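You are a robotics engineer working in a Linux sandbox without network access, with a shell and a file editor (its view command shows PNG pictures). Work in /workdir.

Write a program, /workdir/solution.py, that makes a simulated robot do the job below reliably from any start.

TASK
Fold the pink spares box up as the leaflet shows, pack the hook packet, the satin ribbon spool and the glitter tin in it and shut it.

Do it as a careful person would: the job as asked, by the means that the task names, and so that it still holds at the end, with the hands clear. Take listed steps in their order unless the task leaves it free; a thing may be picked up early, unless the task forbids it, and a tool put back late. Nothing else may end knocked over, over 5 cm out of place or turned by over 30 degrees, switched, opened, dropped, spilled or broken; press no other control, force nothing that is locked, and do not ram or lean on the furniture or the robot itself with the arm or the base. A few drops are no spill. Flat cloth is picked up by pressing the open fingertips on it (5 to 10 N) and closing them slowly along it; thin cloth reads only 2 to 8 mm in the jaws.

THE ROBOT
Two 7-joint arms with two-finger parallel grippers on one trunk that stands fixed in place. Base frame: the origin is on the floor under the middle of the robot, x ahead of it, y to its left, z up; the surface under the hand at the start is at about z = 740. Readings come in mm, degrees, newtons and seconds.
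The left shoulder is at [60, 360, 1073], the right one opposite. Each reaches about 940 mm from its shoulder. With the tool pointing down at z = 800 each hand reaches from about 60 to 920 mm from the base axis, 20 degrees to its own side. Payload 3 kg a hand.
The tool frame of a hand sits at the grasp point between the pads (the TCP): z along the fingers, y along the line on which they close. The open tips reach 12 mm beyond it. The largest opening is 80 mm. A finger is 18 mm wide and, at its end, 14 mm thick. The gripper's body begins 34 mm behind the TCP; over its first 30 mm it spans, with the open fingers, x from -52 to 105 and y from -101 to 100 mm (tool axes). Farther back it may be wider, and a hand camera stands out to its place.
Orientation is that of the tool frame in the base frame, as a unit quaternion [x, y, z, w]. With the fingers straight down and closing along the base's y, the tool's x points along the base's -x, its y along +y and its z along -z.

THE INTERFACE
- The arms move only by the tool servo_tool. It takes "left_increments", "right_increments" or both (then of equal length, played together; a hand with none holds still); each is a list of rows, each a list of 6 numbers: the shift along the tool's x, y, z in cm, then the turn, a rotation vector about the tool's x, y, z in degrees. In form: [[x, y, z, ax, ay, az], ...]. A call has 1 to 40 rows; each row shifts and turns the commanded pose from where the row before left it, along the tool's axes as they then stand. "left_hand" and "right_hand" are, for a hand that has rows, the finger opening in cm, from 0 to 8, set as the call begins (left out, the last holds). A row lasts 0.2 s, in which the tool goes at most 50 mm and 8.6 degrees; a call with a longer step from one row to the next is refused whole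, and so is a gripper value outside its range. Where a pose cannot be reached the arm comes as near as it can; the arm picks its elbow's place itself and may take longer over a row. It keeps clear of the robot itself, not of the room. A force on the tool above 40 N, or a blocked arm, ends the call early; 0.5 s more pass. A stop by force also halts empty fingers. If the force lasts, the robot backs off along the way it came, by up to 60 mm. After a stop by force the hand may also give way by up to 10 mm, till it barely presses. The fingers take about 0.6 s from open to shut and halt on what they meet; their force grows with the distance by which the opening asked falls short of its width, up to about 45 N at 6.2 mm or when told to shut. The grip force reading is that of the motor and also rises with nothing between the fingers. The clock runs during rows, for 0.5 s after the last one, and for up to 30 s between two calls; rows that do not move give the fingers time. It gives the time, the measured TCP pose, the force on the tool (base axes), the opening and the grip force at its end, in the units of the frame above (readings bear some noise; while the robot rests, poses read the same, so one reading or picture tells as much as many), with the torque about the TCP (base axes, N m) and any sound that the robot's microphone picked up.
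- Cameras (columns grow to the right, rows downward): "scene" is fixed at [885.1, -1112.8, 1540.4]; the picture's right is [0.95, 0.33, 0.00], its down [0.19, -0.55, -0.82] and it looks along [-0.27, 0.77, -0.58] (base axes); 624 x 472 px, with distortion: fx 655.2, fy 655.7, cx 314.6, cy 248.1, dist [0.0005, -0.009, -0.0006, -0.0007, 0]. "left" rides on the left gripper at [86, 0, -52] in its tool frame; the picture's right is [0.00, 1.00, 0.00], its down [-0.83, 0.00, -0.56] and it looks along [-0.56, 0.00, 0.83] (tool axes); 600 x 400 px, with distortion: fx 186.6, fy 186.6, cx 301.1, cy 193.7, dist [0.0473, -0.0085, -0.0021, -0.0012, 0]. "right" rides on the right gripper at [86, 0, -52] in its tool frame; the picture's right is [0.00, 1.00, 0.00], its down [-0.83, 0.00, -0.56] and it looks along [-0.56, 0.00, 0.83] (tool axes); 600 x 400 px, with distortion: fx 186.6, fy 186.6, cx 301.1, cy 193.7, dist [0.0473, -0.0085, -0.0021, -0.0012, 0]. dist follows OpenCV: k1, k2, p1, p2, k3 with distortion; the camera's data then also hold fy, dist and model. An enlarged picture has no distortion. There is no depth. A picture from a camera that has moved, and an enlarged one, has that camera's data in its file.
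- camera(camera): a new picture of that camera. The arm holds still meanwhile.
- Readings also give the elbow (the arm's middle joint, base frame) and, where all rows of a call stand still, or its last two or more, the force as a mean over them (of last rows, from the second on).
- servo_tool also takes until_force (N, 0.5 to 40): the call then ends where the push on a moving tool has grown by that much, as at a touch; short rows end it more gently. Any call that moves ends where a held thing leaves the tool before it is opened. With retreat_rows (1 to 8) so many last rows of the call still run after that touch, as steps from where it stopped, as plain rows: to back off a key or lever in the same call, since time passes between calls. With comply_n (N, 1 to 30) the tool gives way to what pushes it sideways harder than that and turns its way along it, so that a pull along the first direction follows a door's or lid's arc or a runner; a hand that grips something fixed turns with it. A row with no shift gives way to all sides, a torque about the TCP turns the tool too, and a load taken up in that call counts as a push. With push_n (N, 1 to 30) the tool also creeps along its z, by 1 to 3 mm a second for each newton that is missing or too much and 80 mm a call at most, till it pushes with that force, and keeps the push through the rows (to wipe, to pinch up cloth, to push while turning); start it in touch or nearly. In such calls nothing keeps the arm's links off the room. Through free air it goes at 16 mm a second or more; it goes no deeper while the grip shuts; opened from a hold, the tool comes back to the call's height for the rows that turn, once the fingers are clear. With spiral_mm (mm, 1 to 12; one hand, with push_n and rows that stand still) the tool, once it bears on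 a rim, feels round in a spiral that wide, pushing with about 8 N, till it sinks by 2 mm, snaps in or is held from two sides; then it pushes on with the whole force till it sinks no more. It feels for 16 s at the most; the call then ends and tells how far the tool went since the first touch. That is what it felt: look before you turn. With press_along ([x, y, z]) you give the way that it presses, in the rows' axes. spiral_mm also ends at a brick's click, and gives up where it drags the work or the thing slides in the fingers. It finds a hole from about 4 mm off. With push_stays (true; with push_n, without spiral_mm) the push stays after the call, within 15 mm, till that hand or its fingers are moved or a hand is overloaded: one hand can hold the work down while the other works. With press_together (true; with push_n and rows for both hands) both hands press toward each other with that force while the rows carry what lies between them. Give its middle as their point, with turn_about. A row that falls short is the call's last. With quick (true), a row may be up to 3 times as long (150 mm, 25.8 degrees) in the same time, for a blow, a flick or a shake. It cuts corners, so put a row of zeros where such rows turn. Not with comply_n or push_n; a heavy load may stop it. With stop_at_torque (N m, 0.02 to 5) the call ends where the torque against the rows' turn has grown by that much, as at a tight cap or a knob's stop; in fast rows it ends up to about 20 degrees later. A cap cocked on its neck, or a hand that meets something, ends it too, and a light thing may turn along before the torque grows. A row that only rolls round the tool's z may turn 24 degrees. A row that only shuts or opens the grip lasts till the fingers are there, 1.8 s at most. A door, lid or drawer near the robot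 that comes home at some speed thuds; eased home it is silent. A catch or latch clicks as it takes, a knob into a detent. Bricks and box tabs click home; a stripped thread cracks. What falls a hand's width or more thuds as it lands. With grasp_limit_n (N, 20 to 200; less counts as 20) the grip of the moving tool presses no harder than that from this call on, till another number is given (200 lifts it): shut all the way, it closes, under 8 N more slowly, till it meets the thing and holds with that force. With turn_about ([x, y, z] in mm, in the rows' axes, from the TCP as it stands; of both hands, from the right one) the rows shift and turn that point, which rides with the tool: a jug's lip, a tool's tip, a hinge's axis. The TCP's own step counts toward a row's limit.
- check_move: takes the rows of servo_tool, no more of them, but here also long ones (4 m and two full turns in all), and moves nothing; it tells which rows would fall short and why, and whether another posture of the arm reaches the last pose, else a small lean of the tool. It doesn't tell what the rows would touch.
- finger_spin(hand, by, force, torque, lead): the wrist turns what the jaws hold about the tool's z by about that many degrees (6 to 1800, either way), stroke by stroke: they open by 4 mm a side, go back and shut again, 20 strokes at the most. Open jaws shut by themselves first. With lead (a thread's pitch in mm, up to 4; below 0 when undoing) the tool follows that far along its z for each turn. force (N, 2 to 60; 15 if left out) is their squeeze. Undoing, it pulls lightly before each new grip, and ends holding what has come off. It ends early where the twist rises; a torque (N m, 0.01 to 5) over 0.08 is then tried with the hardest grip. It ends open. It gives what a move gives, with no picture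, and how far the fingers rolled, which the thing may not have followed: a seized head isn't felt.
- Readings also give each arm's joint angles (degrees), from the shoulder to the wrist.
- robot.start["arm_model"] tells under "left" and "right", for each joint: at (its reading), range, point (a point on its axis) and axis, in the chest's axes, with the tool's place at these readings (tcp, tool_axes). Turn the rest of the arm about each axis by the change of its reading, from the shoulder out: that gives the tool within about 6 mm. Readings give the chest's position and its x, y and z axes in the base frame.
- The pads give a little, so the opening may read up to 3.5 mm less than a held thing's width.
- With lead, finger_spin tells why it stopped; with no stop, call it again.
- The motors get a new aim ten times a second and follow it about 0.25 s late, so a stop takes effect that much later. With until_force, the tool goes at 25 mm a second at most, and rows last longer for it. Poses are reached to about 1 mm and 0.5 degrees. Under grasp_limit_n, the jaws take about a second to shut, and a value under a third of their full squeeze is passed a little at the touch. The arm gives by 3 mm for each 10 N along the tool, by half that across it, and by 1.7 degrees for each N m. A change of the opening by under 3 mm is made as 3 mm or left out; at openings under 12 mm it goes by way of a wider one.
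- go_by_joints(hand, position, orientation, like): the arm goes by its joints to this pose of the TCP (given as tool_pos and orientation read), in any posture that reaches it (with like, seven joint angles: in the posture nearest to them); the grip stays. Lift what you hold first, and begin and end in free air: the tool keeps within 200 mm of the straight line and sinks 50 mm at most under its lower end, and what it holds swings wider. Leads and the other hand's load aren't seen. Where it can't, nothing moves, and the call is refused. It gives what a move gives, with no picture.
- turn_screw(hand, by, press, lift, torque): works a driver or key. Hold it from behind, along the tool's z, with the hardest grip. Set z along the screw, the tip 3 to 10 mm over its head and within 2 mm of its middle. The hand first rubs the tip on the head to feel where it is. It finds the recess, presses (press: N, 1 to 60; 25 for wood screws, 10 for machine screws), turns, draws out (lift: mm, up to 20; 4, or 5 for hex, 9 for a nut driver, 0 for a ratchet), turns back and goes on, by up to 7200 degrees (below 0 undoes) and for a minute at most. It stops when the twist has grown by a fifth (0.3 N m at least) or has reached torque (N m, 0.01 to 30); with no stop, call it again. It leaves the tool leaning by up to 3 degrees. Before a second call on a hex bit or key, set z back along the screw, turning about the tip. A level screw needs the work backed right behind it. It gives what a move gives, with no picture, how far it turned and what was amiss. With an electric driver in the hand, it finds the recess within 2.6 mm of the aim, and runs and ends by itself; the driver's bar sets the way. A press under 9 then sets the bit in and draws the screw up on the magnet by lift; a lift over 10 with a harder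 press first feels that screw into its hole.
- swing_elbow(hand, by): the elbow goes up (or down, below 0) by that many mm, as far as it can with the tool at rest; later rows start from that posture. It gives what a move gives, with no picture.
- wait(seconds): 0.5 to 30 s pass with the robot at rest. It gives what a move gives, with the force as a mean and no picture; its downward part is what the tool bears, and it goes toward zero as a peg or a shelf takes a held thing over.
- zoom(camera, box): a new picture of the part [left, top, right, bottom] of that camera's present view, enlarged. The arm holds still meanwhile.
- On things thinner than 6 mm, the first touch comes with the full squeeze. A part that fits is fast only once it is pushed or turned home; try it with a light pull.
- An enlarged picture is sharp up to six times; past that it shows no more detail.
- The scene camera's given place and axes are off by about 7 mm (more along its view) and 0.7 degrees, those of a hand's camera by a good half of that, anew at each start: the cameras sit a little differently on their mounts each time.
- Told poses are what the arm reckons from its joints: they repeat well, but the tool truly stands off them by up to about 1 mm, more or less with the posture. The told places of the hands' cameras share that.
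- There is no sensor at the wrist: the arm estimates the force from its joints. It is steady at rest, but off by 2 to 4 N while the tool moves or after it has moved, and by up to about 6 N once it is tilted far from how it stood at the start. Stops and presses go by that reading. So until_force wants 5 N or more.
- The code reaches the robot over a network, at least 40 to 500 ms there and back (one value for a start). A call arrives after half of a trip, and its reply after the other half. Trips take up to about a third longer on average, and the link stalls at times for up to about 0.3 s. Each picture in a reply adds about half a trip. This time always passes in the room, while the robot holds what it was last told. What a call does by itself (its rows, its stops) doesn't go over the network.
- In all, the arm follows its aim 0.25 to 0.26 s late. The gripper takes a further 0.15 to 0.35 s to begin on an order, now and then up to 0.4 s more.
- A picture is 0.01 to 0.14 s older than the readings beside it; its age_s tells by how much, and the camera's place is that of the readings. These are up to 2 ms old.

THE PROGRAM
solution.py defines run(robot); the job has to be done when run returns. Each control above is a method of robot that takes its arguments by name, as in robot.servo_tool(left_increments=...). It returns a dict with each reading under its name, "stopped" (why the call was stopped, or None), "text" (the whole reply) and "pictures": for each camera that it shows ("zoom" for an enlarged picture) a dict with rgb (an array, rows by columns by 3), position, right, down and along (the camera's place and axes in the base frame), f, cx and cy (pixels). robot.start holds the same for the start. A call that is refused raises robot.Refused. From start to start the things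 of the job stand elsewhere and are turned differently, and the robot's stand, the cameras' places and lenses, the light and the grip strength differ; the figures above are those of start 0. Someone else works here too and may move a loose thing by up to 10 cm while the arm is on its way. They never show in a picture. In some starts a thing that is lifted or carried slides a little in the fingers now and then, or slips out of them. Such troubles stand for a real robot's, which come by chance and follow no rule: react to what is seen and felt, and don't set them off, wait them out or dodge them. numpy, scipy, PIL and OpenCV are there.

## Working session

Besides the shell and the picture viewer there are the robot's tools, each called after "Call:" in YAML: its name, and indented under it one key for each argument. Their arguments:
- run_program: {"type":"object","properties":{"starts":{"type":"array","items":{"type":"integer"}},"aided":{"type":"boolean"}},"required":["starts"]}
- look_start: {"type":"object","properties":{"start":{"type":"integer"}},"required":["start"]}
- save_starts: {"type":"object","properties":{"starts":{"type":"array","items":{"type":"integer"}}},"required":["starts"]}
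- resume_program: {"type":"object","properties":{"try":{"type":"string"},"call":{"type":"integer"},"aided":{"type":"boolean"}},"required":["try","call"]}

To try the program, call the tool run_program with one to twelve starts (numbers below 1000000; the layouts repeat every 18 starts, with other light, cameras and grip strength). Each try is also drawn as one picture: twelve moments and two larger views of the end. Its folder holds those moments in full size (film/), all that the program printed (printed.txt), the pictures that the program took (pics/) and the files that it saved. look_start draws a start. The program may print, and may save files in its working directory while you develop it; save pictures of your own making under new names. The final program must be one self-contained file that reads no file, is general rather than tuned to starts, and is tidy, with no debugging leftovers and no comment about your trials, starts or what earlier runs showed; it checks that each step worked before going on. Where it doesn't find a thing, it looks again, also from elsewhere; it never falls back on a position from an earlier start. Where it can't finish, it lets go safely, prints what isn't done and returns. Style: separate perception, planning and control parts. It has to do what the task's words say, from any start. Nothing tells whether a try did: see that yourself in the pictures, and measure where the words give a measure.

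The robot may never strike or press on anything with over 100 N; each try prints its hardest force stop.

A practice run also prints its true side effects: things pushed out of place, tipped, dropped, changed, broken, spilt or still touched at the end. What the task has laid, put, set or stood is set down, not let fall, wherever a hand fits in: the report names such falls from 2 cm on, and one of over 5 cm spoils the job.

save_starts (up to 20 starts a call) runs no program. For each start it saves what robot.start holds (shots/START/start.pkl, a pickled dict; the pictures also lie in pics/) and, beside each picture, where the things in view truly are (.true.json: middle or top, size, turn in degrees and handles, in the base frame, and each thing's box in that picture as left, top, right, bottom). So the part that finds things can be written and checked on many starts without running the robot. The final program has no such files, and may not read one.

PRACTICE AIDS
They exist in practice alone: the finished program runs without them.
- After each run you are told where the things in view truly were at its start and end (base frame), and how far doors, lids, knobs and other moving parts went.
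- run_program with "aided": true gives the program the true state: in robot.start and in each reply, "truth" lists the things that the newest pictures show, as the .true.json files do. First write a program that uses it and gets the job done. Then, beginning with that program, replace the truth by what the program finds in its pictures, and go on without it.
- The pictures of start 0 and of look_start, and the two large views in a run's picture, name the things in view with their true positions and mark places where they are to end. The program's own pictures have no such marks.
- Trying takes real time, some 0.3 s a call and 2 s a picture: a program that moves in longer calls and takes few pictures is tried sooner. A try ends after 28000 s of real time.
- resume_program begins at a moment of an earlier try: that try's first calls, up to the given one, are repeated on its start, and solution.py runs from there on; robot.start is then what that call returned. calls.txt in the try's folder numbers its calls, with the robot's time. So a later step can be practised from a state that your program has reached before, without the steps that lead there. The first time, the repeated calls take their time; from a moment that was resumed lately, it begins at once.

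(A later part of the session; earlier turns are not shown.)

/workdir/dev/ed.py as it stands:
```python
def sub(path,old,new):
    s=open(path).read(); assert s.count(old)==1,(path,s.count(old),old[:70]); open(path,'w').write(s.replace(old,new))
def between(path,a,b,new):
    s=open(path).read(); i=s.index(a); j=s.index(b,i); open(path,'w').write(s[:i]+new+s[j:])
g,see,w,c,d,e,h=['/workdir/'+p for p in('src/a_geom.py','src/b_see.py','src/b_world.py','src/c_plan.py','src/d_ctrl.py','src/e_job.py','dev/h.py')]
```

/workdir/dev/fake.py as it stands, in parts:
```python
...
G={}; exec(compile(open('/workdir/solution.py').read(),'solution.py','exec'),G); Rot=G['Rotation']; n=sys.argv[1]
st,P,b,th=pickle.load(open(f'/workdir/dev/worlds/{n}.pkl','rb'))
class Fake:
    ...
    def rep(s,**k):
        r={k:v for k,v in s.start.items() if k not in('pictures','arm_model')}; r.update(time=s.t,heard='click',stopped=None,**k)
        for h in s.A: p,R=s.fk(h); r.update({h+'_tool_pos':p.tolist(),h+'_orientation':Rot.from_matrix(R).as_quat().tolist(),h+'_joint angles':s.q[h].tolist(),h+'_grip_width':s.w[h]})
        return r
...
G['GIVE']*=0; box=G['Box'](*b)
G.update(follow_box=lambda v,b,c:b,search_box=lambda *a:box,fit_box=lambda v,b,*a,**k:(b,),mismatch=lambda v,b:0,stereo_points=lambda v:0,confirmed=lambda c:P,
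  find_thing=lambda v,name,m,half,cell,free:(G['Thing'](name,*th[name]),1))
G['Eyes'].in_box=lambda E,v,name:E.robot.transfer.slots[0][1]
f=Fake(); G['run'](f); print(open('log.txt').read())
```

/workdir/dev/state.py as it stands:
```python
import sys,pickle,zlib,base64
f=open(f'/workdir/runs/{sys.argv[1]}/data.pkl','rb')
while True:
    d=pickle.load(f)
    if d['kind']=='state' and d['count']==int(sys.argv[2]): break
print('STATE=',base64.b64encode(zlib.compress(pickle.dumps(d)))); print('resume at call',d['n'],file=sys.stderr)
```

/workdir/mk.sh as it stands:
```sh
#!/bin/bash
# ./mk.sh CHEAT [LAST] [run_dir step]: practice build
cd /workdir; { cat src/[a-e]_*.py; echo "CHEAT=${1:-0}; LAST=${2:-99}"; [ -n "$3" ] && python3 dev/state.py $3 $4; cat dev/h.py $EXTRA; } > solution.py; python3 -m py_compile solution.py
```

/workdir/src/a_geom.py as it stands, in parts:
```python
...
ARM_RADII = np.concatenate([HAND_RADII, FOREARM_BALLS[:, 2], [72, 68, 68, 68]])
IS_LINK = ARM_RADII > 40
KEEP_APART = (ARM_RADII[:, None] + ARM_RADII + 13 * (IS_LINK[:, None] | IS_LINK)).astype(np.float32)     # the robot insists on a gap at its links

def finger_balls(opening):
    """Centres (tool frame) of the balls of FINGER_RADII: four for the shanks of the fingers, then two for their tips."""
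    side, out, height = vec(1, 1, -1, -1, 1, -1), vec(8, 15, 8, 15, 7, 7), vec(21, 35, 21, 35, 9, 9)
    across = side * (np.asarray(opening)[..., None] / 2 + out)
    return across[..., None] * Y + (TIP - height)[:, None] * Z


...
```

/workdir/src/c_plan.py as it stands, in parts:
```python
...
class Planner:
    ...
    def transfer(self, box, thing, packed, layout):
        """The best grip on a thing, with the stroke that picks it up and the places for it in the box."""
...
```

```bash
cd /workdir/dev; export OMP_NUM_THREADS=1 OPENBLAS_NUM_THREADS=1; cat > /tmp/e.py <<'E'
from ed import *
between(g,"IS_LINK = ","\n\n\ndef finger_balls","""MARGINS = np.select([ARM_RADII > 65, ARM_RADII > 40], [33, 13])       # the robot insists on these gaps at its upper arms and other links
KEEP_APART = (ARM_RADII[:, None] + ARM_RADII + np.maximum(MARGINS[:, None], MARGINS)).astype(np.float32)""")
between('/workdir/dev/fake.py',"G.update(follow_box","f=Fake()","""F=G['Fit']
G.update(follow_box=lambda v,b,c:F(b,99,1),study_box=lambda v,b,c:F(b,99,1),search_box=lambda *a:box,fit_box=lambda v,b,*a,**k:F(b,99,1),stereo_points=lambda v:0,confirmed=lambda c:P,
  find_thing=lambda v,name,*a:(G['Thing'](name,*th[name]),1))
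G['Eyes'].in_box=lambda E,v,packed,name:{**packed,name:E.robot.transfer.slots[0][1]}
""")
sub('/workdir/dev/fake.py',"heard='click',","**({'heard':'click'} if min(s.w.values())==8 else {}),")
E
PYTHONPATH=. python3 /tmp/e.py; cd ..; ./mk.sh 0; time (echo 0 3 | xargs -n1 -P2 python3 dev/fake.py | grep -v '  see\|  ok' | cut -c1-100 | grep -v '[A-Z]\{4\} .*THE' )
```

```text
#14 7s room 8 off -1.0 [546 -201 51] h[606 -3] s[807 -210] g[711 -93] 3
#42 60s room 16 off -1.0 [546 -201 51] h[606 -3] s[807 -210] g[711 -93] 3
#205 356s ! r heard:click
#206 357s ! r heard:click
#432 784s PICK hook packet
#437 794s   spot hook True [606 -3] 
#441 799s    ('left', Grip(across=0, lean=0)) cost 1 60.0
#451 814s   in box hook [-12 33] 
#451 814s PICK satin ribbon spool
#457 827s   spot sati True [807 -210] 
#461 832s    ('right', Grip(across=0, lean=0)) cost 1 50.0
#470 844s   in box sati [-14 -20] 
#470 844s PICK glitter tin
#474 849s   spot glit True [711 -93] 
#478 854s    ('right', Grip(across=0, lean=0)) cost 2 41.0
#485 861s   in box glit [48 2] 
#503 892s DONE 
#509 905s end real 59

#14 7s room 8 off -1.0 [590 -237 27] h[779 -159] s[590 87] g[689 -60] 3
#39 55s room 15 off -1.0 [590 -237 27] h[779 -159] s[590 87] g[689 -60] 3
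#117 211s MOVE [28 28] 0 1s
#215 387s ! r heard:click
#216 388s ! r heard:click
#420 771s PICK hook packet
#424 779s   spot hook True [779 -159] 
#428 784s    ('right', Grip(across=0, lean=0)) cost 1 60.0
#437 797s   in box hook [-12 33] 
#437 797s PICK satin ribbon spool
#441 803s   spot sati True [590 87] 
#445 808s    ('right', Grip(across=0, lean=0)) cost 1 50.0
#454 821s   in box sati [-14 -20] 
#454 821s PICK glitter tin
#458 827s   spot glit True [689 -60] 
#462 832s    ('right', Grip(across=0, lean=0)) cost 2 41.0
#469 839s   in box glit [48 2] 
#469 839s MOVE [28 28] 0 2s
#499 886s DONE 
#505 899s end real 62

real	1m2.495s
user	1m55.797s
sys	0m0.809s
```

```bash
cd /workdir && ls && wc -l src/*.py solution.py && cat mk.sh
```

```text
__pycache__
dev
mk.sh
pics
runs
shots
solution.py
src
start0
   382 src/a_geom.py
   252 src/b_see.py
   136 src/b_world.py
   747 src/c_plan.py
   204 src/d_ctrl.py
   334 src/e_job.py
  2186 solution.py
  4241 total
#!/bin/bash
# ./mk.sh CHEAT [LAST] [run_dir step]: practice build
cd /workdir; { cat src/[a-e]_*.py; echo "CHEAT=${1:-0}; LAST=${2:-99}"; [ -n "$3" ] && python3 dev/state.py $3 $4; cat dev/h.py $EXTRA; } > solution.py; python3 -m py_compile solution.py
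```

```bash
cd /workdir && cat src/e_job.py
```

```text
# ======================================================================== control: looking

WORKSPACE = vec(660, 0, TABLE_Z)
GOOD_FIT, GOOD_MATCH = 0.5, 0.45


class Eyes:
    """Takes pictures with the hands' cameras and keeps what they tell of the box and the room."""

    def __init__(self, robot, hands, planner):
        self.robot, self.hands, self.planner = robot, hands, planner
        self.box, self.sure = None, False

    def view(self, hand):
        reply = self.hands.note(self.robot.camera(camera=hand))
        return View(reply['pictures'][hand], self.hands.mounts[hand], self.planner.bulk(self.hands.reading))

    def stereo(self, hand):
        """Four views from places close to where the hand is."""
        p, R = self.hands.aim[hand]
        inward, views = self.planner.arms[hand].inward * Y, [self.view(hand)]
        for shift in (-45 * X, 45 * (inward - X), 45 * inward + 25 * Z):
            self.hands.servo(hand, [(p + shift, R)])
            views.append(self.view(hand))
        return views

    def view_from_above(self, hands, target, angle, height, lean=0):
        """A view of a point of the box's frame in a list, which is empty if none of the hands can get there."""
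        choice = self.planner.alone(self.box, view_ways(target, angle + vec(0, 25, -25, 60, -60), height, lean), hands)
        return [self.view(choice.hand)] if choice.cost < FORBIDDEN and self.hands.bring(choice, self.box) else []

    def survey(self):
        """Finds the blank, the room and the things, and sets the cameras right by the blank's outline."""
        sets = [self.stereo(hand) for hand in HANDS]
        views = sets[0] + sets[1]
        box = search_box(views[::2], Box(*WORKSPACE[:2], 0), 420, np.arange(0, 360, 5.0))
        self.box, _, support = fit_box(views, box, (12, 8, 4, 3), 25, calibrate=True)
        if support < GOOD_FIT:
            return False
        self.map_room(sets, views)
        for hand, (angle, height, lean) in itertools.product(HANDS, ((180, 170, 0), (270, 160, 20), (0, 190, 0), (90, 190, 15))):
            views += self.view_from_above([hand], 20 * Y, angle, height, lean)
        self.box = fit_box(views, self.box, (6, 3, 2.5), 25, calibrate=True).box
        self.map_room(sets, views)
        return True

    def map_room(self, sets, views):
        points = confirmed([stereo_points(group[k:] + group[:k]) for group in sets for k in (0, 2)])
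        self.planner.room = furnish(points, self.box, {})
        found = {name: find_thing(views, name, partial(on_table_clues, name), WORKSPACE, 420, 3.0, self.open_table) for name in SHAPES}
        self.planner.room = furnish(points, self.box, {name: thing for name, (thing, match) in found.items() if match > GOOD_MATCH - 0.15})

    def open_table(self, spots):
        """Where on the table anything could lie."""
        room = self.planner.room
        return np.all([room.on_table(spots) > -60] + [block.distance(spots) > 10 for block in room.fixtures if isinstance(block, Block)], 0)

    def free_table(self, spots):
        """Where a thing to pack could have got to, outside the box."""
        apart = (np.abs(self.box.from_world(spots)[..., :2]) > (95, 75)).any(-1)
        return self.open_table(spots) & apart & (self.planner.room.fixtures[-1].distance(spots + 9 * Z) > 10)

    def track(self, hands, span={}):
        """Looks at the box: where it stands now, and how the creases of a stroke have come out. Gives the views."""
        views = [self.view(hand) for hand in hands]
        self.believe(follow_box(views, self.box, span))
        for name, thing in self.planner.room.things.items():
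            clues, top = partial(on_table_clues, name), thing.outline() + THING_HEIGHT * Z
            near = [view for view in views if np.linalg.norm(view.camera()[0] - thing.foot) < 420]
            in_sight = any(sample(clues(view)[1], view.project(top[None])).min() > 0.9 for view in near)
            if in_sight and find_thing(near, name, clues, thing.foot, 6, 3.0, self.open_table)[1] < 0.2:
                self.spot(near, name, thing.foot, 120, GOOD_MATCH + 0.15)
        return views

    def believe(self, fit):
        self.sure = fit.support > GOOD_FIT and fit.box.apart(self.box) < 20
        self.box = fit.box.changed(LOCKED if fit.box.locked() else {})

    def review(self, creases=()):
        """Looks at the box from above with both hands, for when it is not as it was believed to be."""
        views = [view for hand, angle in zip(HANDS, (0, 180)) for view in self.view_from_above([hand], 20 * Y, angle, 210, 15)]
        if views:
            self.believe(study_box(views, self.box, creases))

    def spot(self, views, name, middle, half, least=GOOD_MATCH):
        """Looks for a thing around a point of the table and enters it in the room."""
        clues = partial(on_table_clues, name)
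        thing, match = find_thing(views, name, clues, middle, half, 3.0, self.free_table)
        if match > least:
            self.planner.room.things[name] = find_thing(views, name, clues, thing.foot, 6, 1.0, self.free_table)[0]
        return match > least

    def search(self, name):
        """Looks for a thing from above one place of the table after another."""
        for place, hand in itertools.product(((620, 0), (620, -250), (620, 250), (450, -100)), HANDS):
            views = self.view_from_above([hand], self.box.from_world(vec(*place, TABLE_Z)), 180 - self.box.yaw, 260)
            if views and self.spot(views, name, WORKSPACE, 420):
                return True
        return False

    def in_box(self, views, packed, name):
        """The things that lie in the box, in its frame: those packed before, which may have been nudged, and another if it is seen."""
        def inside(spots):
            return (np.abs(self.box.from_world(spots)[..., :2] - (0, 1.5)) < (70, 45)).all(-1)

        def found(name, clues, middle, half):
            thing, match = find_thing(views, name, clues, self.box.to_world(middle), half, 2.0, inside)
            return {name: Thing(name, self.box.from_world(thing.foot), thing.yaw - self.box.yaw)} if match > GOOD_MATCH else {}

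        things = dict(packed)
        for known in set(packed) - {TIN}:
            things.update(found(known, partial(on_table_clues, known), packed[known].foot, 30))
        return {**things, **found(name, partial(in_box_clues, self.box, things.values()), CARD * Z, 90)}


# ======================================================================== control: the job

TRIES = 5


class Job:
    """Folds, packs and shuts the box. Each step is checked by looking, and made again if it has not come out."""

    def __init__(self, robot):
        self.planner = Planner(robot.start)
        self.hands = Hands(robot, self.planner)
        self.eyes = Eyes(robot, self.hands, self.planner)
        self.packed, self.layout = {}, 0
        self.to_do = ['fold the box', *[f'pack the {name}' for name in SHAPES], 'shut the box']

    @property
    def box(self):
        return self.eyes.box

    def run(self):
        if not any(self.eyes.survey() for _ in range(2)):
            raise Unfinished('the flat box is nowhere to be seen')
        for strokes in folding_steps():
            self.do(strokes)
        self.to_do.pop(0)
        for name in SHAPES:
            self.pack(name)
            self.to_do.pop(0)
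        self.do(SHUT)
        self.to_do.pop(0)

    def withdraw(self):
        self.hands.let_go(self.box)
        if self.planner.room is not None:
            for hand in HANDS + HANDS[:1]:
                self.hands.park(hand, self.box)

    def do(self, strokes):
        """Makes a row of strokes, each time the first one that the box still needs."""
        self.planner.failures.clear()
        for attempt in range(len(strokes) + TRIES + 1):
            rest = list(itertools.dropwhile(lambda stroke: stroke.done(self.box), strokes))
            if not rest:
                return
            if attempt < len(strokes) + TRIES:
                if attempt == 0 or self.planner.failures:
                    self.make_room(lambda box, limit: self.planner.strain(box, rest, limit))
                self.make(rest[0])
        raise Unfinished(f'could not {rest[0].what}')

    def make_room(self, strain):
        """Slides the box to a better place if the arms would be too cramped or stretched where it stands."""
        for _ in range(TRIES):
            move = self.planner.better_place(self.box, strain)
            if move is None:
                return
            shift, turn, choice = move
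            self.hands.let_go(self.box)
            if self.approach(choice):
                self.follow(choice, self.box.changed(shift=shift, turn=turn))
                self.look([choice.hand])
                return

    def approach(self, choice):
        """Brings a hand to the start of its stroke and looks. Tells whether the box is still where the stroke was planned."""
        planned = self.box
        if not self.hands.bring(choice, self.box):
            self.planner.failures.append(choice)
            return False
        return self.look([choice.hand]) and self.box.apart(planned) < 9

    def look(self, hands):
        """Checks on the box. Tells whether the hands could stay where they were for that."""
        self.eyes.track(hands)
        if self.eyes.sure:
            return True
        self.hands.let_go(self.box)
        self.eyes.review()
        return False

    def follow(self, choice, outcome):
        """Makes a stroke, and expects the box to come out in a certain way."""
        if self.hands.follow(choice.hand, self.box, choice.legs):
            self.eyes.box = outcome
            return True
        self.hands.back_off(choice.hand, 30 if any('grasp_limit_n' in leg.options for leg in choice.legs) else None)
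        self.planner.failures.append(choice)
        return False

    def take_hold(self, stroke):
        """Has one hand hold the box down for a stroke."""
        for _ in range(TRIES):
            hold, present = self.planner.pair(self.box, stroke.ways(self.box.angles), stroke.holds, self.hands.holding).hold, self.hands.holding
            if hold is None:
                return False
            if present is not None and hold.legs is present.legs and hold.hand == present.hand:
                return True
            self.hands.let_go(self.box)
            if self.approach(hold):
                if self.hands.hold(self.box, hold):
                    return True
                self.planner.failures.append(hold)
                self.hands.holding = None
                self.hands.back_off(hold.hand)
        return False

    def make(self, stroke):
        if not self.take_hold(stroke):
            self.hands.let_go(self.box)
            self.planner.failures.append(None)
            return
        holder = self.hands.holding.hand
        work = self.planner.beside(self.box, stroke.ways(self.box.angles), other(holder), self.hands.joints(holder))
        if work.cost < FORBIDDEN and self.approach(work):
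            span = {name: (self.box.angles.get(name, 0), angle) for name, angle in stroke.leaves.items()}
            self.follow(work, self.box.changed(stroke.leaves))
            self.eyes.track(HANDS, span)
            if not (self.eyes.sure and stroke.done(self.box)):
                self.planner.failures.append(self.hands.holding)
                self.hands.let_go(self.box)
                self.eyes.review(list(span))
        if not stroke.done(self.box):
            self.planner.failures += [work, self.hands.holding]
            self.hands.let_go(self.box)

    def pack(self, name):
        self.hands.let_go(self.box)
        self.planner.failures.clear()
        for _ in range(2 * TRIES):
            if name in self.planner.room.things or self.eyes.search(name):
                held = self.pick(name)
                if held is None:
                    continue
                views = self.put(name, *held)
                self.packed = self.eyes.in_box(views, self.packed, name)
                if name in self.packed:
                    return
            views = [view for angle in (270, 90) for view in self.eyes.view_from_above(HANDS, np.zeros(3), angle, 170)]
            self.packed = self.eyes.in_box(views, self.packed, name)
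            if name in self.packed:
                return
            self.eyes.spot(views, name, WORKSPACE, 420)
        raise Unfinished(f'could not get the {name} into the box')

    def fetch(self, name):
        """Draws a thing to where it is easier to take. Tells whether there was a way to try that."""
        thing = self.planner.room.things[name]
        move = self.planner.better_spot(self.box, thing, self.packed, self.layout)
        if move is None:
            return False
        shift, drag = move
        if self.reach(name, drag) and self.follow(drag, self.box):
            del self.planner.room.things[name]
            self.eyes.spot([self.eyes.view(drag.hand)], name, thing.foot + shift, 130)
        return True

    def reach(self, name, choice):
        """Brings a hand over a thing and looks. Tells whether the thing is still where the stroke was planned."""
        things = self.planner.room.things
        if not self.hands.bring(choice, self.box):
            self.planner.failures.append(choice)
            return False
        expected = things.pop(name)
        return self.eyes.spot([self.eyes.view(choice.hand)], name, expected.foot, 130) and things[name].near(expected)

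    def pick(self, name):
        """Takes a thing up. Gives the hand, the grip and the places for it, or None if that has to be tried again."""
        things = self.planner.room.things
        self.make_room(lambda box, limit: self.planner.placing_strain(box, self.packed, [self.layout] if self.packed else [0, 1]))
        cost, grip, pick, slots = self.planner.transfer(self.box, things[name], self.packed, self.layout)
        if cost > 2 * COMFORTABLE and self.fetch(name):
            return None
        if cost >= FORBIDDEN:
            raise Unfinished(f'the {name} cannot be reached, or has no room in the box')
        if not self.reach(name, pick):
            return None
        pick = self.planner.alone(self.box, like(pick, pick_ways(self.box, things[name], grip)), (pick.hand,), but=name)
        if pick.cost >= FORBIDDEN or not self.follow(pick, self.box):
            return None
        if abs(self.hands.width(pick.hand) - SHAPES[name][grip.across]) > 6:
            self.put_back(pick)
            return None
        del things[name]
        if name == PACKET:
            self.layout = grip.across
        return pick.hand, grip, slots

    def put_back(self, pick):
        """Lets go of whatever a poor grip has taken up, at the level of the table."""
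        self.planner.failures.append(pick)
        self.hands.servo(pick.hand, [self.box.place(raised(pick.legs[2].keys[0], h)) for h in (25, 2)], until_force=10)
        self.hands.back_off(pick.hand, pick.legs[0].opening)

    def put(self, name, hand, grip, slots):
        """Carries a thing to the box and sets it down. Gives a view of the box after that."""
        for _ in range(TRIES):
            place = self.planner.alone(self.box, place_ways(self.box.angles, grip, slots), (hand,), states=[self.box.angles])
            planned = self.box
            arrived = self.hands.bring(place, self.box, pace=35)
            self.eyes.track([hand])
            if self.hands.width(hand) < SHAPES[name][grip.across] - 8:
                self.hands.back_off(hand, WIDE)
                break
            if arrived and self.box.apart(planned) < 9:
                self.hands.follow(hand, self.box, [place.legs[0]._replace(opening=None)] + place.legs[1:])
                break
            self.planner.failures += [] if arrived else [place]
        return self.eyes.track([hand])


def run(robot):
    job = Job(robot)
    try:
        job.run()
    except (Unfinished, robot.Refused) as trouble:
        print(f'Stopped: {trouble}. Not done: {", ".join(job.to_do)}.')
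    job.withdraw()
```

```bash
cd /workdir && ./mk.sh 0 && cat dev/h.py
```

```text
# ---- practice harness
import pickle, time, traceback, base64, zlib
np.set_printoptions(precision=1,suppress=True,linewidth=250)
NAMES={'left side':'side-','right side':'side+','left front ear':'front ear-','right front ear':'front ear+','left back ear':'back ear-','right back ear':'back ear+','front wall':'front','wall top':'top','inner wall':'inner','back wall':'back','lid':'lid','lid flap':'flap','left lid wing':'wing-','right lid wing':'wing+'}
def short(n): return n.replace('front ear','fe').replace('back ear','be').replace('side','s').replace('wing','w')
def iv(v): return '['+' '.join(f'{x:.0f}' for x in np.ravel(v))+']'
class Spy:
    def __init__(s,robot): s.r=robot; s.start=dict(robot.start); s.Refused=robot.Refused; s.T={}; s.fresh={}; s.n=0; s.t=0; s.take(robot.start); s.t0=time.time(); s.pics={}
    def take(s,r):
        tr=r.get('truth'); s.t=r.get('time',s.t)
        if tr:
            things=tr['things'] if isinstance(tr,dict) and 'things' in tr else tr
            if isinstance(things,dict): things=[t for v in things.values() for t in (v['things'] if isinstance(v,dict) else v)]
            s.fresh={}
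            for t in things:
                n=t['name'].replace('pink spares box ',''); s.T[NAMES.get(n,n)]=t; s.fresh[NAMES.get(n,n)]=t
    def angles(s): return {k:t['now'] for k,t in s.fresh.items() if 'now' in t}
    def ang(s): return ' '.join(f'{short(k)}={v:.0f}' for k,v in sorted(s.angles().items()) if abs(v)>1.5)
    def box(s,angles):
        if 'pink spares box' not in s.fresh: return None
        t=s.fresh['pink spares box']; b=Box(*t['centre'][:2],t['yaw'],{**angles,**s.angles()}); A=[];B=[]
        for n,(R,tt) in panel_frames(b.angles).items():
            if n in s.fresh and n in('side+','side-','front','back','lid','flap') and all(q in s.fresh for q in {'lid':['back'],'flap':['back','lid']}.get(n,[])): A.append((R@PANELS[n].hinge+tt)[:2]); B.append(s.fresh[n]['pivot'][:2])
        if len(A)>=2:
            A=np.array(A+[[0,0]]);B=np.array(B+[t['centre'][:2]]); a=A-A.mean(0); c=B-B.mean(0)
            yaw=np.degrees(np.arctan2((a[:,0]*c[:,1]-a[:,1]*c[:,0]).sum(),(a*c).sum())); o=B.mean(0)-rot(Z,yaw)[:2,:2]@A.mean(0); b=Box(*o,yaw,b.angles)
        return b
    def __getattr__(s,name):
        f=getattr(s.r,name)
        def call(**k):
            s.n+=1
            try: r=f(**k)
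            except s.Refused as e:
                s.say(name,'REFUSED',str(e)[:90]); raise
            s.take(r)
            if name not in('camera','zoom','check_move'):
                h=k.get('hand') or ('left' if 'left_increments' in k else 'right'); bx=s.T.get('pink spares box',{})
                odd=((r['stopped'] or '').replace('the force on the tool passed its limit','F').split('(the readings')[0][:110]+' '.join(kk[:30]+':'+str(v)[:90] for kk,v in r.items() if 'out of reach' in kk or kk=='heard'))
                print(s.n,f"{r['time']:.0f}s",name[:2],h[0],len(k.get(h+'_increments',[])),iv(s.job.box.from_world(np.array(r[h+'_tool_pos'])) if s.job.box else r[h+'_tool_pos']),'F',iv(s.job.box.R.T@r[h+'_ft_force'] if s.job.box else 0),f"w{r[h+'_grip_width']:.0f} H{np.linalg.norm(r[other(h)+'_ft_force']):.0f}",odd,'|',iv([*bx.get('centre',[0,0])[:2],bx.get('yaw',0)]),s.ang(),file=open('calls.log','a'))
                if odd: s.say('!',h[0],odd)
            return r
        return call
    def say(s,*a):
        for f in('log.txt','calls.log'): print(f'#{s.n} {s.t:.0f}s',*a,file=open(f,'a'))
def plain(b): return None if b is None else (*b.origin[:2],b.yaw,dict(b.angles),b.origin[2])
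def keep(**k): pickle.dump(k,open('data.pkl','ab'))
def wrap(cls,name):
    def deco(f):
        old=getattr(cls,name); setattr(cls,name,lambda *a,**k:f(old,*a,**k))
    return deco
def run(robot):
    spy=Spy(robot); say=spy.say
    if 'STATE' in globals(): S=pickle.loads(zlib.decompress(base64.b64decode(STATE))); spy.start={**S['start'],**spy.start}; spy.n=S['n']
    job=spy.job=Job(spy); cloud=[]; keep(kind='start',start={k:v for k,v in spy.start.items() if k not in('pictures','truth')})
    @wrap(Eyes,'view')
    def _(old,E,hand):
        r=E.hands.note(spy.camera(camera=hand)); pic=r['pictures'][hand]; v=View(pic,E.hands.mounts[hand],E.planner.bulk(E.hands.reading)); v.n=spy.n; v.truth=spy.angles(); v.true=spy.box({})
        keep(kind='view',n=spy.n,hand=hand,pic={**pic,'rgb':cv2.imencode('.jpg',pic['rgb'],[cv2.IMWRITE_JPEG_QUALITY,98,cv2.IMWRITE_JPEG_SAMPLING_FACTOR,cv2.IMWRITE_JPEG_SAMPLING_FACTOR_444])[1]},reading={k:x for k,x in E.hands.reading.items() if k[:4] in('left','righ')},true=plain(v.true),things={k:spy.fresh[k] for k in SHAPES if k in spy.fresh})
        return v
    @wrap(Eyes,'track')
    def _(old,E,hands,creases={}):
        exp=E.box; th=dict(E.planner.room.things); views=old(E,hands,creases); [say('  thing moved',k[:4],iv(t.foot[:2]),iv(spy.T[k]['centre'])) for k,t in E.planner.room.things.items() if t is not th[k] and k in spy.T]; est=E.box; A={k:x for v in views for k,x in v.truth.items()}; tb=next((v.true for v in views if v.true),None); tb=tb and tb.changed({**exp.angles,**A})
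        keep(kind='track',views=[v.n for v in views],expected=plain(exp),creases=list(creases),span=creases,true=plain(tb),seen=A,mounts=E.hands.mounts,est=plain(est))
        off=est.apart(tb) if tb else 0; bad=[k for k in set(creases)|set(A) if k in A and abs(A[k]-est.angles.get(k,0))>7]
        if creases or off>3.5 or est.apart(exp)>5: say('  see',''.join(h[0] for h in hands),f'moved {est.apart(exp):.0f} off {off:.1f} sup {spy.fit.support:.2f}',*[f"{short(k)} {est.angles.get(k,0):.0f}/{A.get(k,np.nan):.0f}" for k in list(creases)[:3]+[k for k in bad if k not in list(creases)[:3]]])
        if CHEAT and tb: E.box=(est if off<3.5 else tb).changed(tb.angles)
        return views
    @wrap(Eyes,'believe')
    def _(old,E,fit): spy.fit=fit; return old(E,fit)
    @wrap(Eyes,'review')
    def _(old,E,creases=()):
        old(E,creases); tb=spy.box(E.box.angles); A=spy.angles(); say('  REVIEW',f'off {E.box.apart(tb) if tb else -1:.1f} sup {spy.fit.support:.2f}',*[f"{short(k)} {E.box.angles.get(k,0):.0f}/{A.get(k,np.nan):.0f}" for k in creases])
    @wrap(Eyes,'map_room')
    def _(old,E,sets,views):
        global furnish
        f=furnish
        def g(p,*a): cloud[:]=[p[np.unique(np.round(p/4),axis=0,return_index=True)[1]].astype(np.float32)]; return f(p,*a)
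        furnish=g; old(E,sets,views); furnish=f; tb=spy.box({})
        say('room',len(views),f'off {E.box.apart(tb) if tb else -1:.1f}',iv([*E.box.origin[:2],E.box.yaw]),*[k[0]+iv(t.foot[:2]-spy.T.get(k,{'centre':np.zeros(3)})['centre'][:2]) for k,t in E.planner.room.things.items()],len(E.planner.room.fixtures))
        pickle.dump(({k:v for k,v in spy.start.items() if k not in('pictures','truth')},cloud[0],plain(E.box)[:3],{k:(t.foot,t.yaw) for k,t in E.planner.room.things.items()}),open('world.pkl','wb'))
    @wrap(Eyes,'spot')
    def _(old,E,views,name,middle,*a):
        ok=old(E,views,name,middle,*a); t=E.planner.room.things.get(name); say('  spot',name[:4],ok,*([iv(t.foot[:2]),iv(spy.T[name]['centre']) if name in spy.T else ''] if ok else [])); keep(kind='spot',views=[v.n for v in views],name=name,middle=middle); return ok
    @wrap(Eyes,'in_box')
    def _(old,E,views,packed,name):
        r=old(E,views,packed,name); t=r.get(name); say('  in box',name[:4],t and iv(t.foot[:2]),iv(E.box.from_world(np.array(spy.T[name]['centre'],float))) if name in spy.T else ''); keep(kind='in_box',views=[v.n for v in views],name=name,box=plain(E.box)); return r
    @wrap(Job,'make')
    def _(old,J,stroke): say(stroke.what.upper()); return old(J,stroke)
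    @wrap(Job,'follow')
    def _(old,J,c,out):
        h=J.hands.holding; ok=old(J,c,out); say(f'  {"ok" if ok else "FAILED"} {c.hand[0]} cost {c.cost:.0f}',*(['hold',iv(h.legs[0].keys[-1].p[:2]),iv(10*h.legs[0].keys[-1].R[:,0])] if h else [])); return ok
    @wrap(Hands,'travel')
    def _(old,H,hand,*a):
        ok=old(H,hand,*a)
        if not ok:
            P=H.planner; say('  NO WAY',hand,iv(P.clearance(hand,np.array([H.joints(hand),a[0]]),H.joints(other(hand)),a[1])),iv(H.joints(hand)),iv(a[0]),iv(H.joints(other(hand))))
        return ok
    @wrap(Planner,'better_place')
    def _(old,P,box,strain):
        t=time.time(); m=old(P,box,strain)
        if m or time.time()-t>15: say('MOVE',*([iv(m[0][:2]),m[1]] if m else ['none']),f'{time.time()-t:.0f}s')
        return m
    @wrap(Planner,'transfer')
    def _(old,P,*a):
        r=old(P,*a); spy.transfer=r; return r
    @wrap(Job,'pick')
    def _(old,J,name):
        say('PICK',name); r=old(J,name); say('  ',r and r[:2],f'cost {spy.transfer.cost:.0f}',r and J.hands.width(r[0])); return r
    count=[0]
    def step(old,J,what):
        count[0]+=1
        if 'STATE' in globals() and count[0]<S['count']: return
        if count[0]>LAST: raise Unfinished('practice stop')
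        H=J.hands; h=H.holding
        keep(kind='state',n=spy.n,count=count[0],start={k:v for k,v in spy.start.items() if k not in('pictures','truth')},mounts=J.hands.mounts,box=plain(J.box),cloud=cloud[0],flat=spy.flat,things={k:(t.foot,t.yaw) for k,t in J.planner.room.things.items()},packed={k:(t.foot,t.yaw) for k,t in J.packed.items()},layout=J.layout,aim=H.aim,holding=h and h.hand,reading={k:x for k,x in H.reading.items() if k[:4] in('left','righ')})
        print(f'#{spy.n} step {count[0]} real {time.time()-spy.t0:.0f}',file=open('calls.log','a')); return old(J,what)
    wrap(Job,'do')(step); wrap(Job,'pack')(step)
    @wrap(Eyes,'survey')
    def _(old,E):
        if 'STATE' not in globals():
            ok=old(E); spy.flat=(plain(E.box),{k:(t.foot,t.yaw) for k,t in E.planner.room.things.items()}) if ok else None; return ok
        J=job; E.hands.mounts={k:np.append(m,[0,0])[:8] for k,m in S['mounts'].items()}; E.box=Box(*S['box']); cloud[:]=[S['cloud']]; spy.flat=S['flat']; T=lambda d:{k:Thing(k,*v) for k,v in d.items()}
        J.planner.room=furnish(S['cloud'].astype(float),Box(*S['flat'][0]),T(S['flat'][1])); J.planner.room.things=T(S['things']); J.packed=T(S['packed']); J.layout=S['layout']; J.hands.aim=S['aim']; J.hands.reading={**S['reading'],**J.hands.reading}
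        if S['holding']: J.hands.holding=Choice(0,S['holding'],[Leg([Key(np.zeros(3),np.eye(3),{})],0,{'hold':20})],J.hands.joints(S['holding'])[None]); J.hands.let_go(J.box)
        return True
    try: job.run(); say('DONE',spy.ang())
    except (Unfinished,robot.Refused) as e: say('UNFINISHED',e); print('unfinished',e)
    except Exception: say('CRASH',traceback.format_exc()[-900:])
    job.withdraw(); say('end real',round(time.time()-spy.t0))
```

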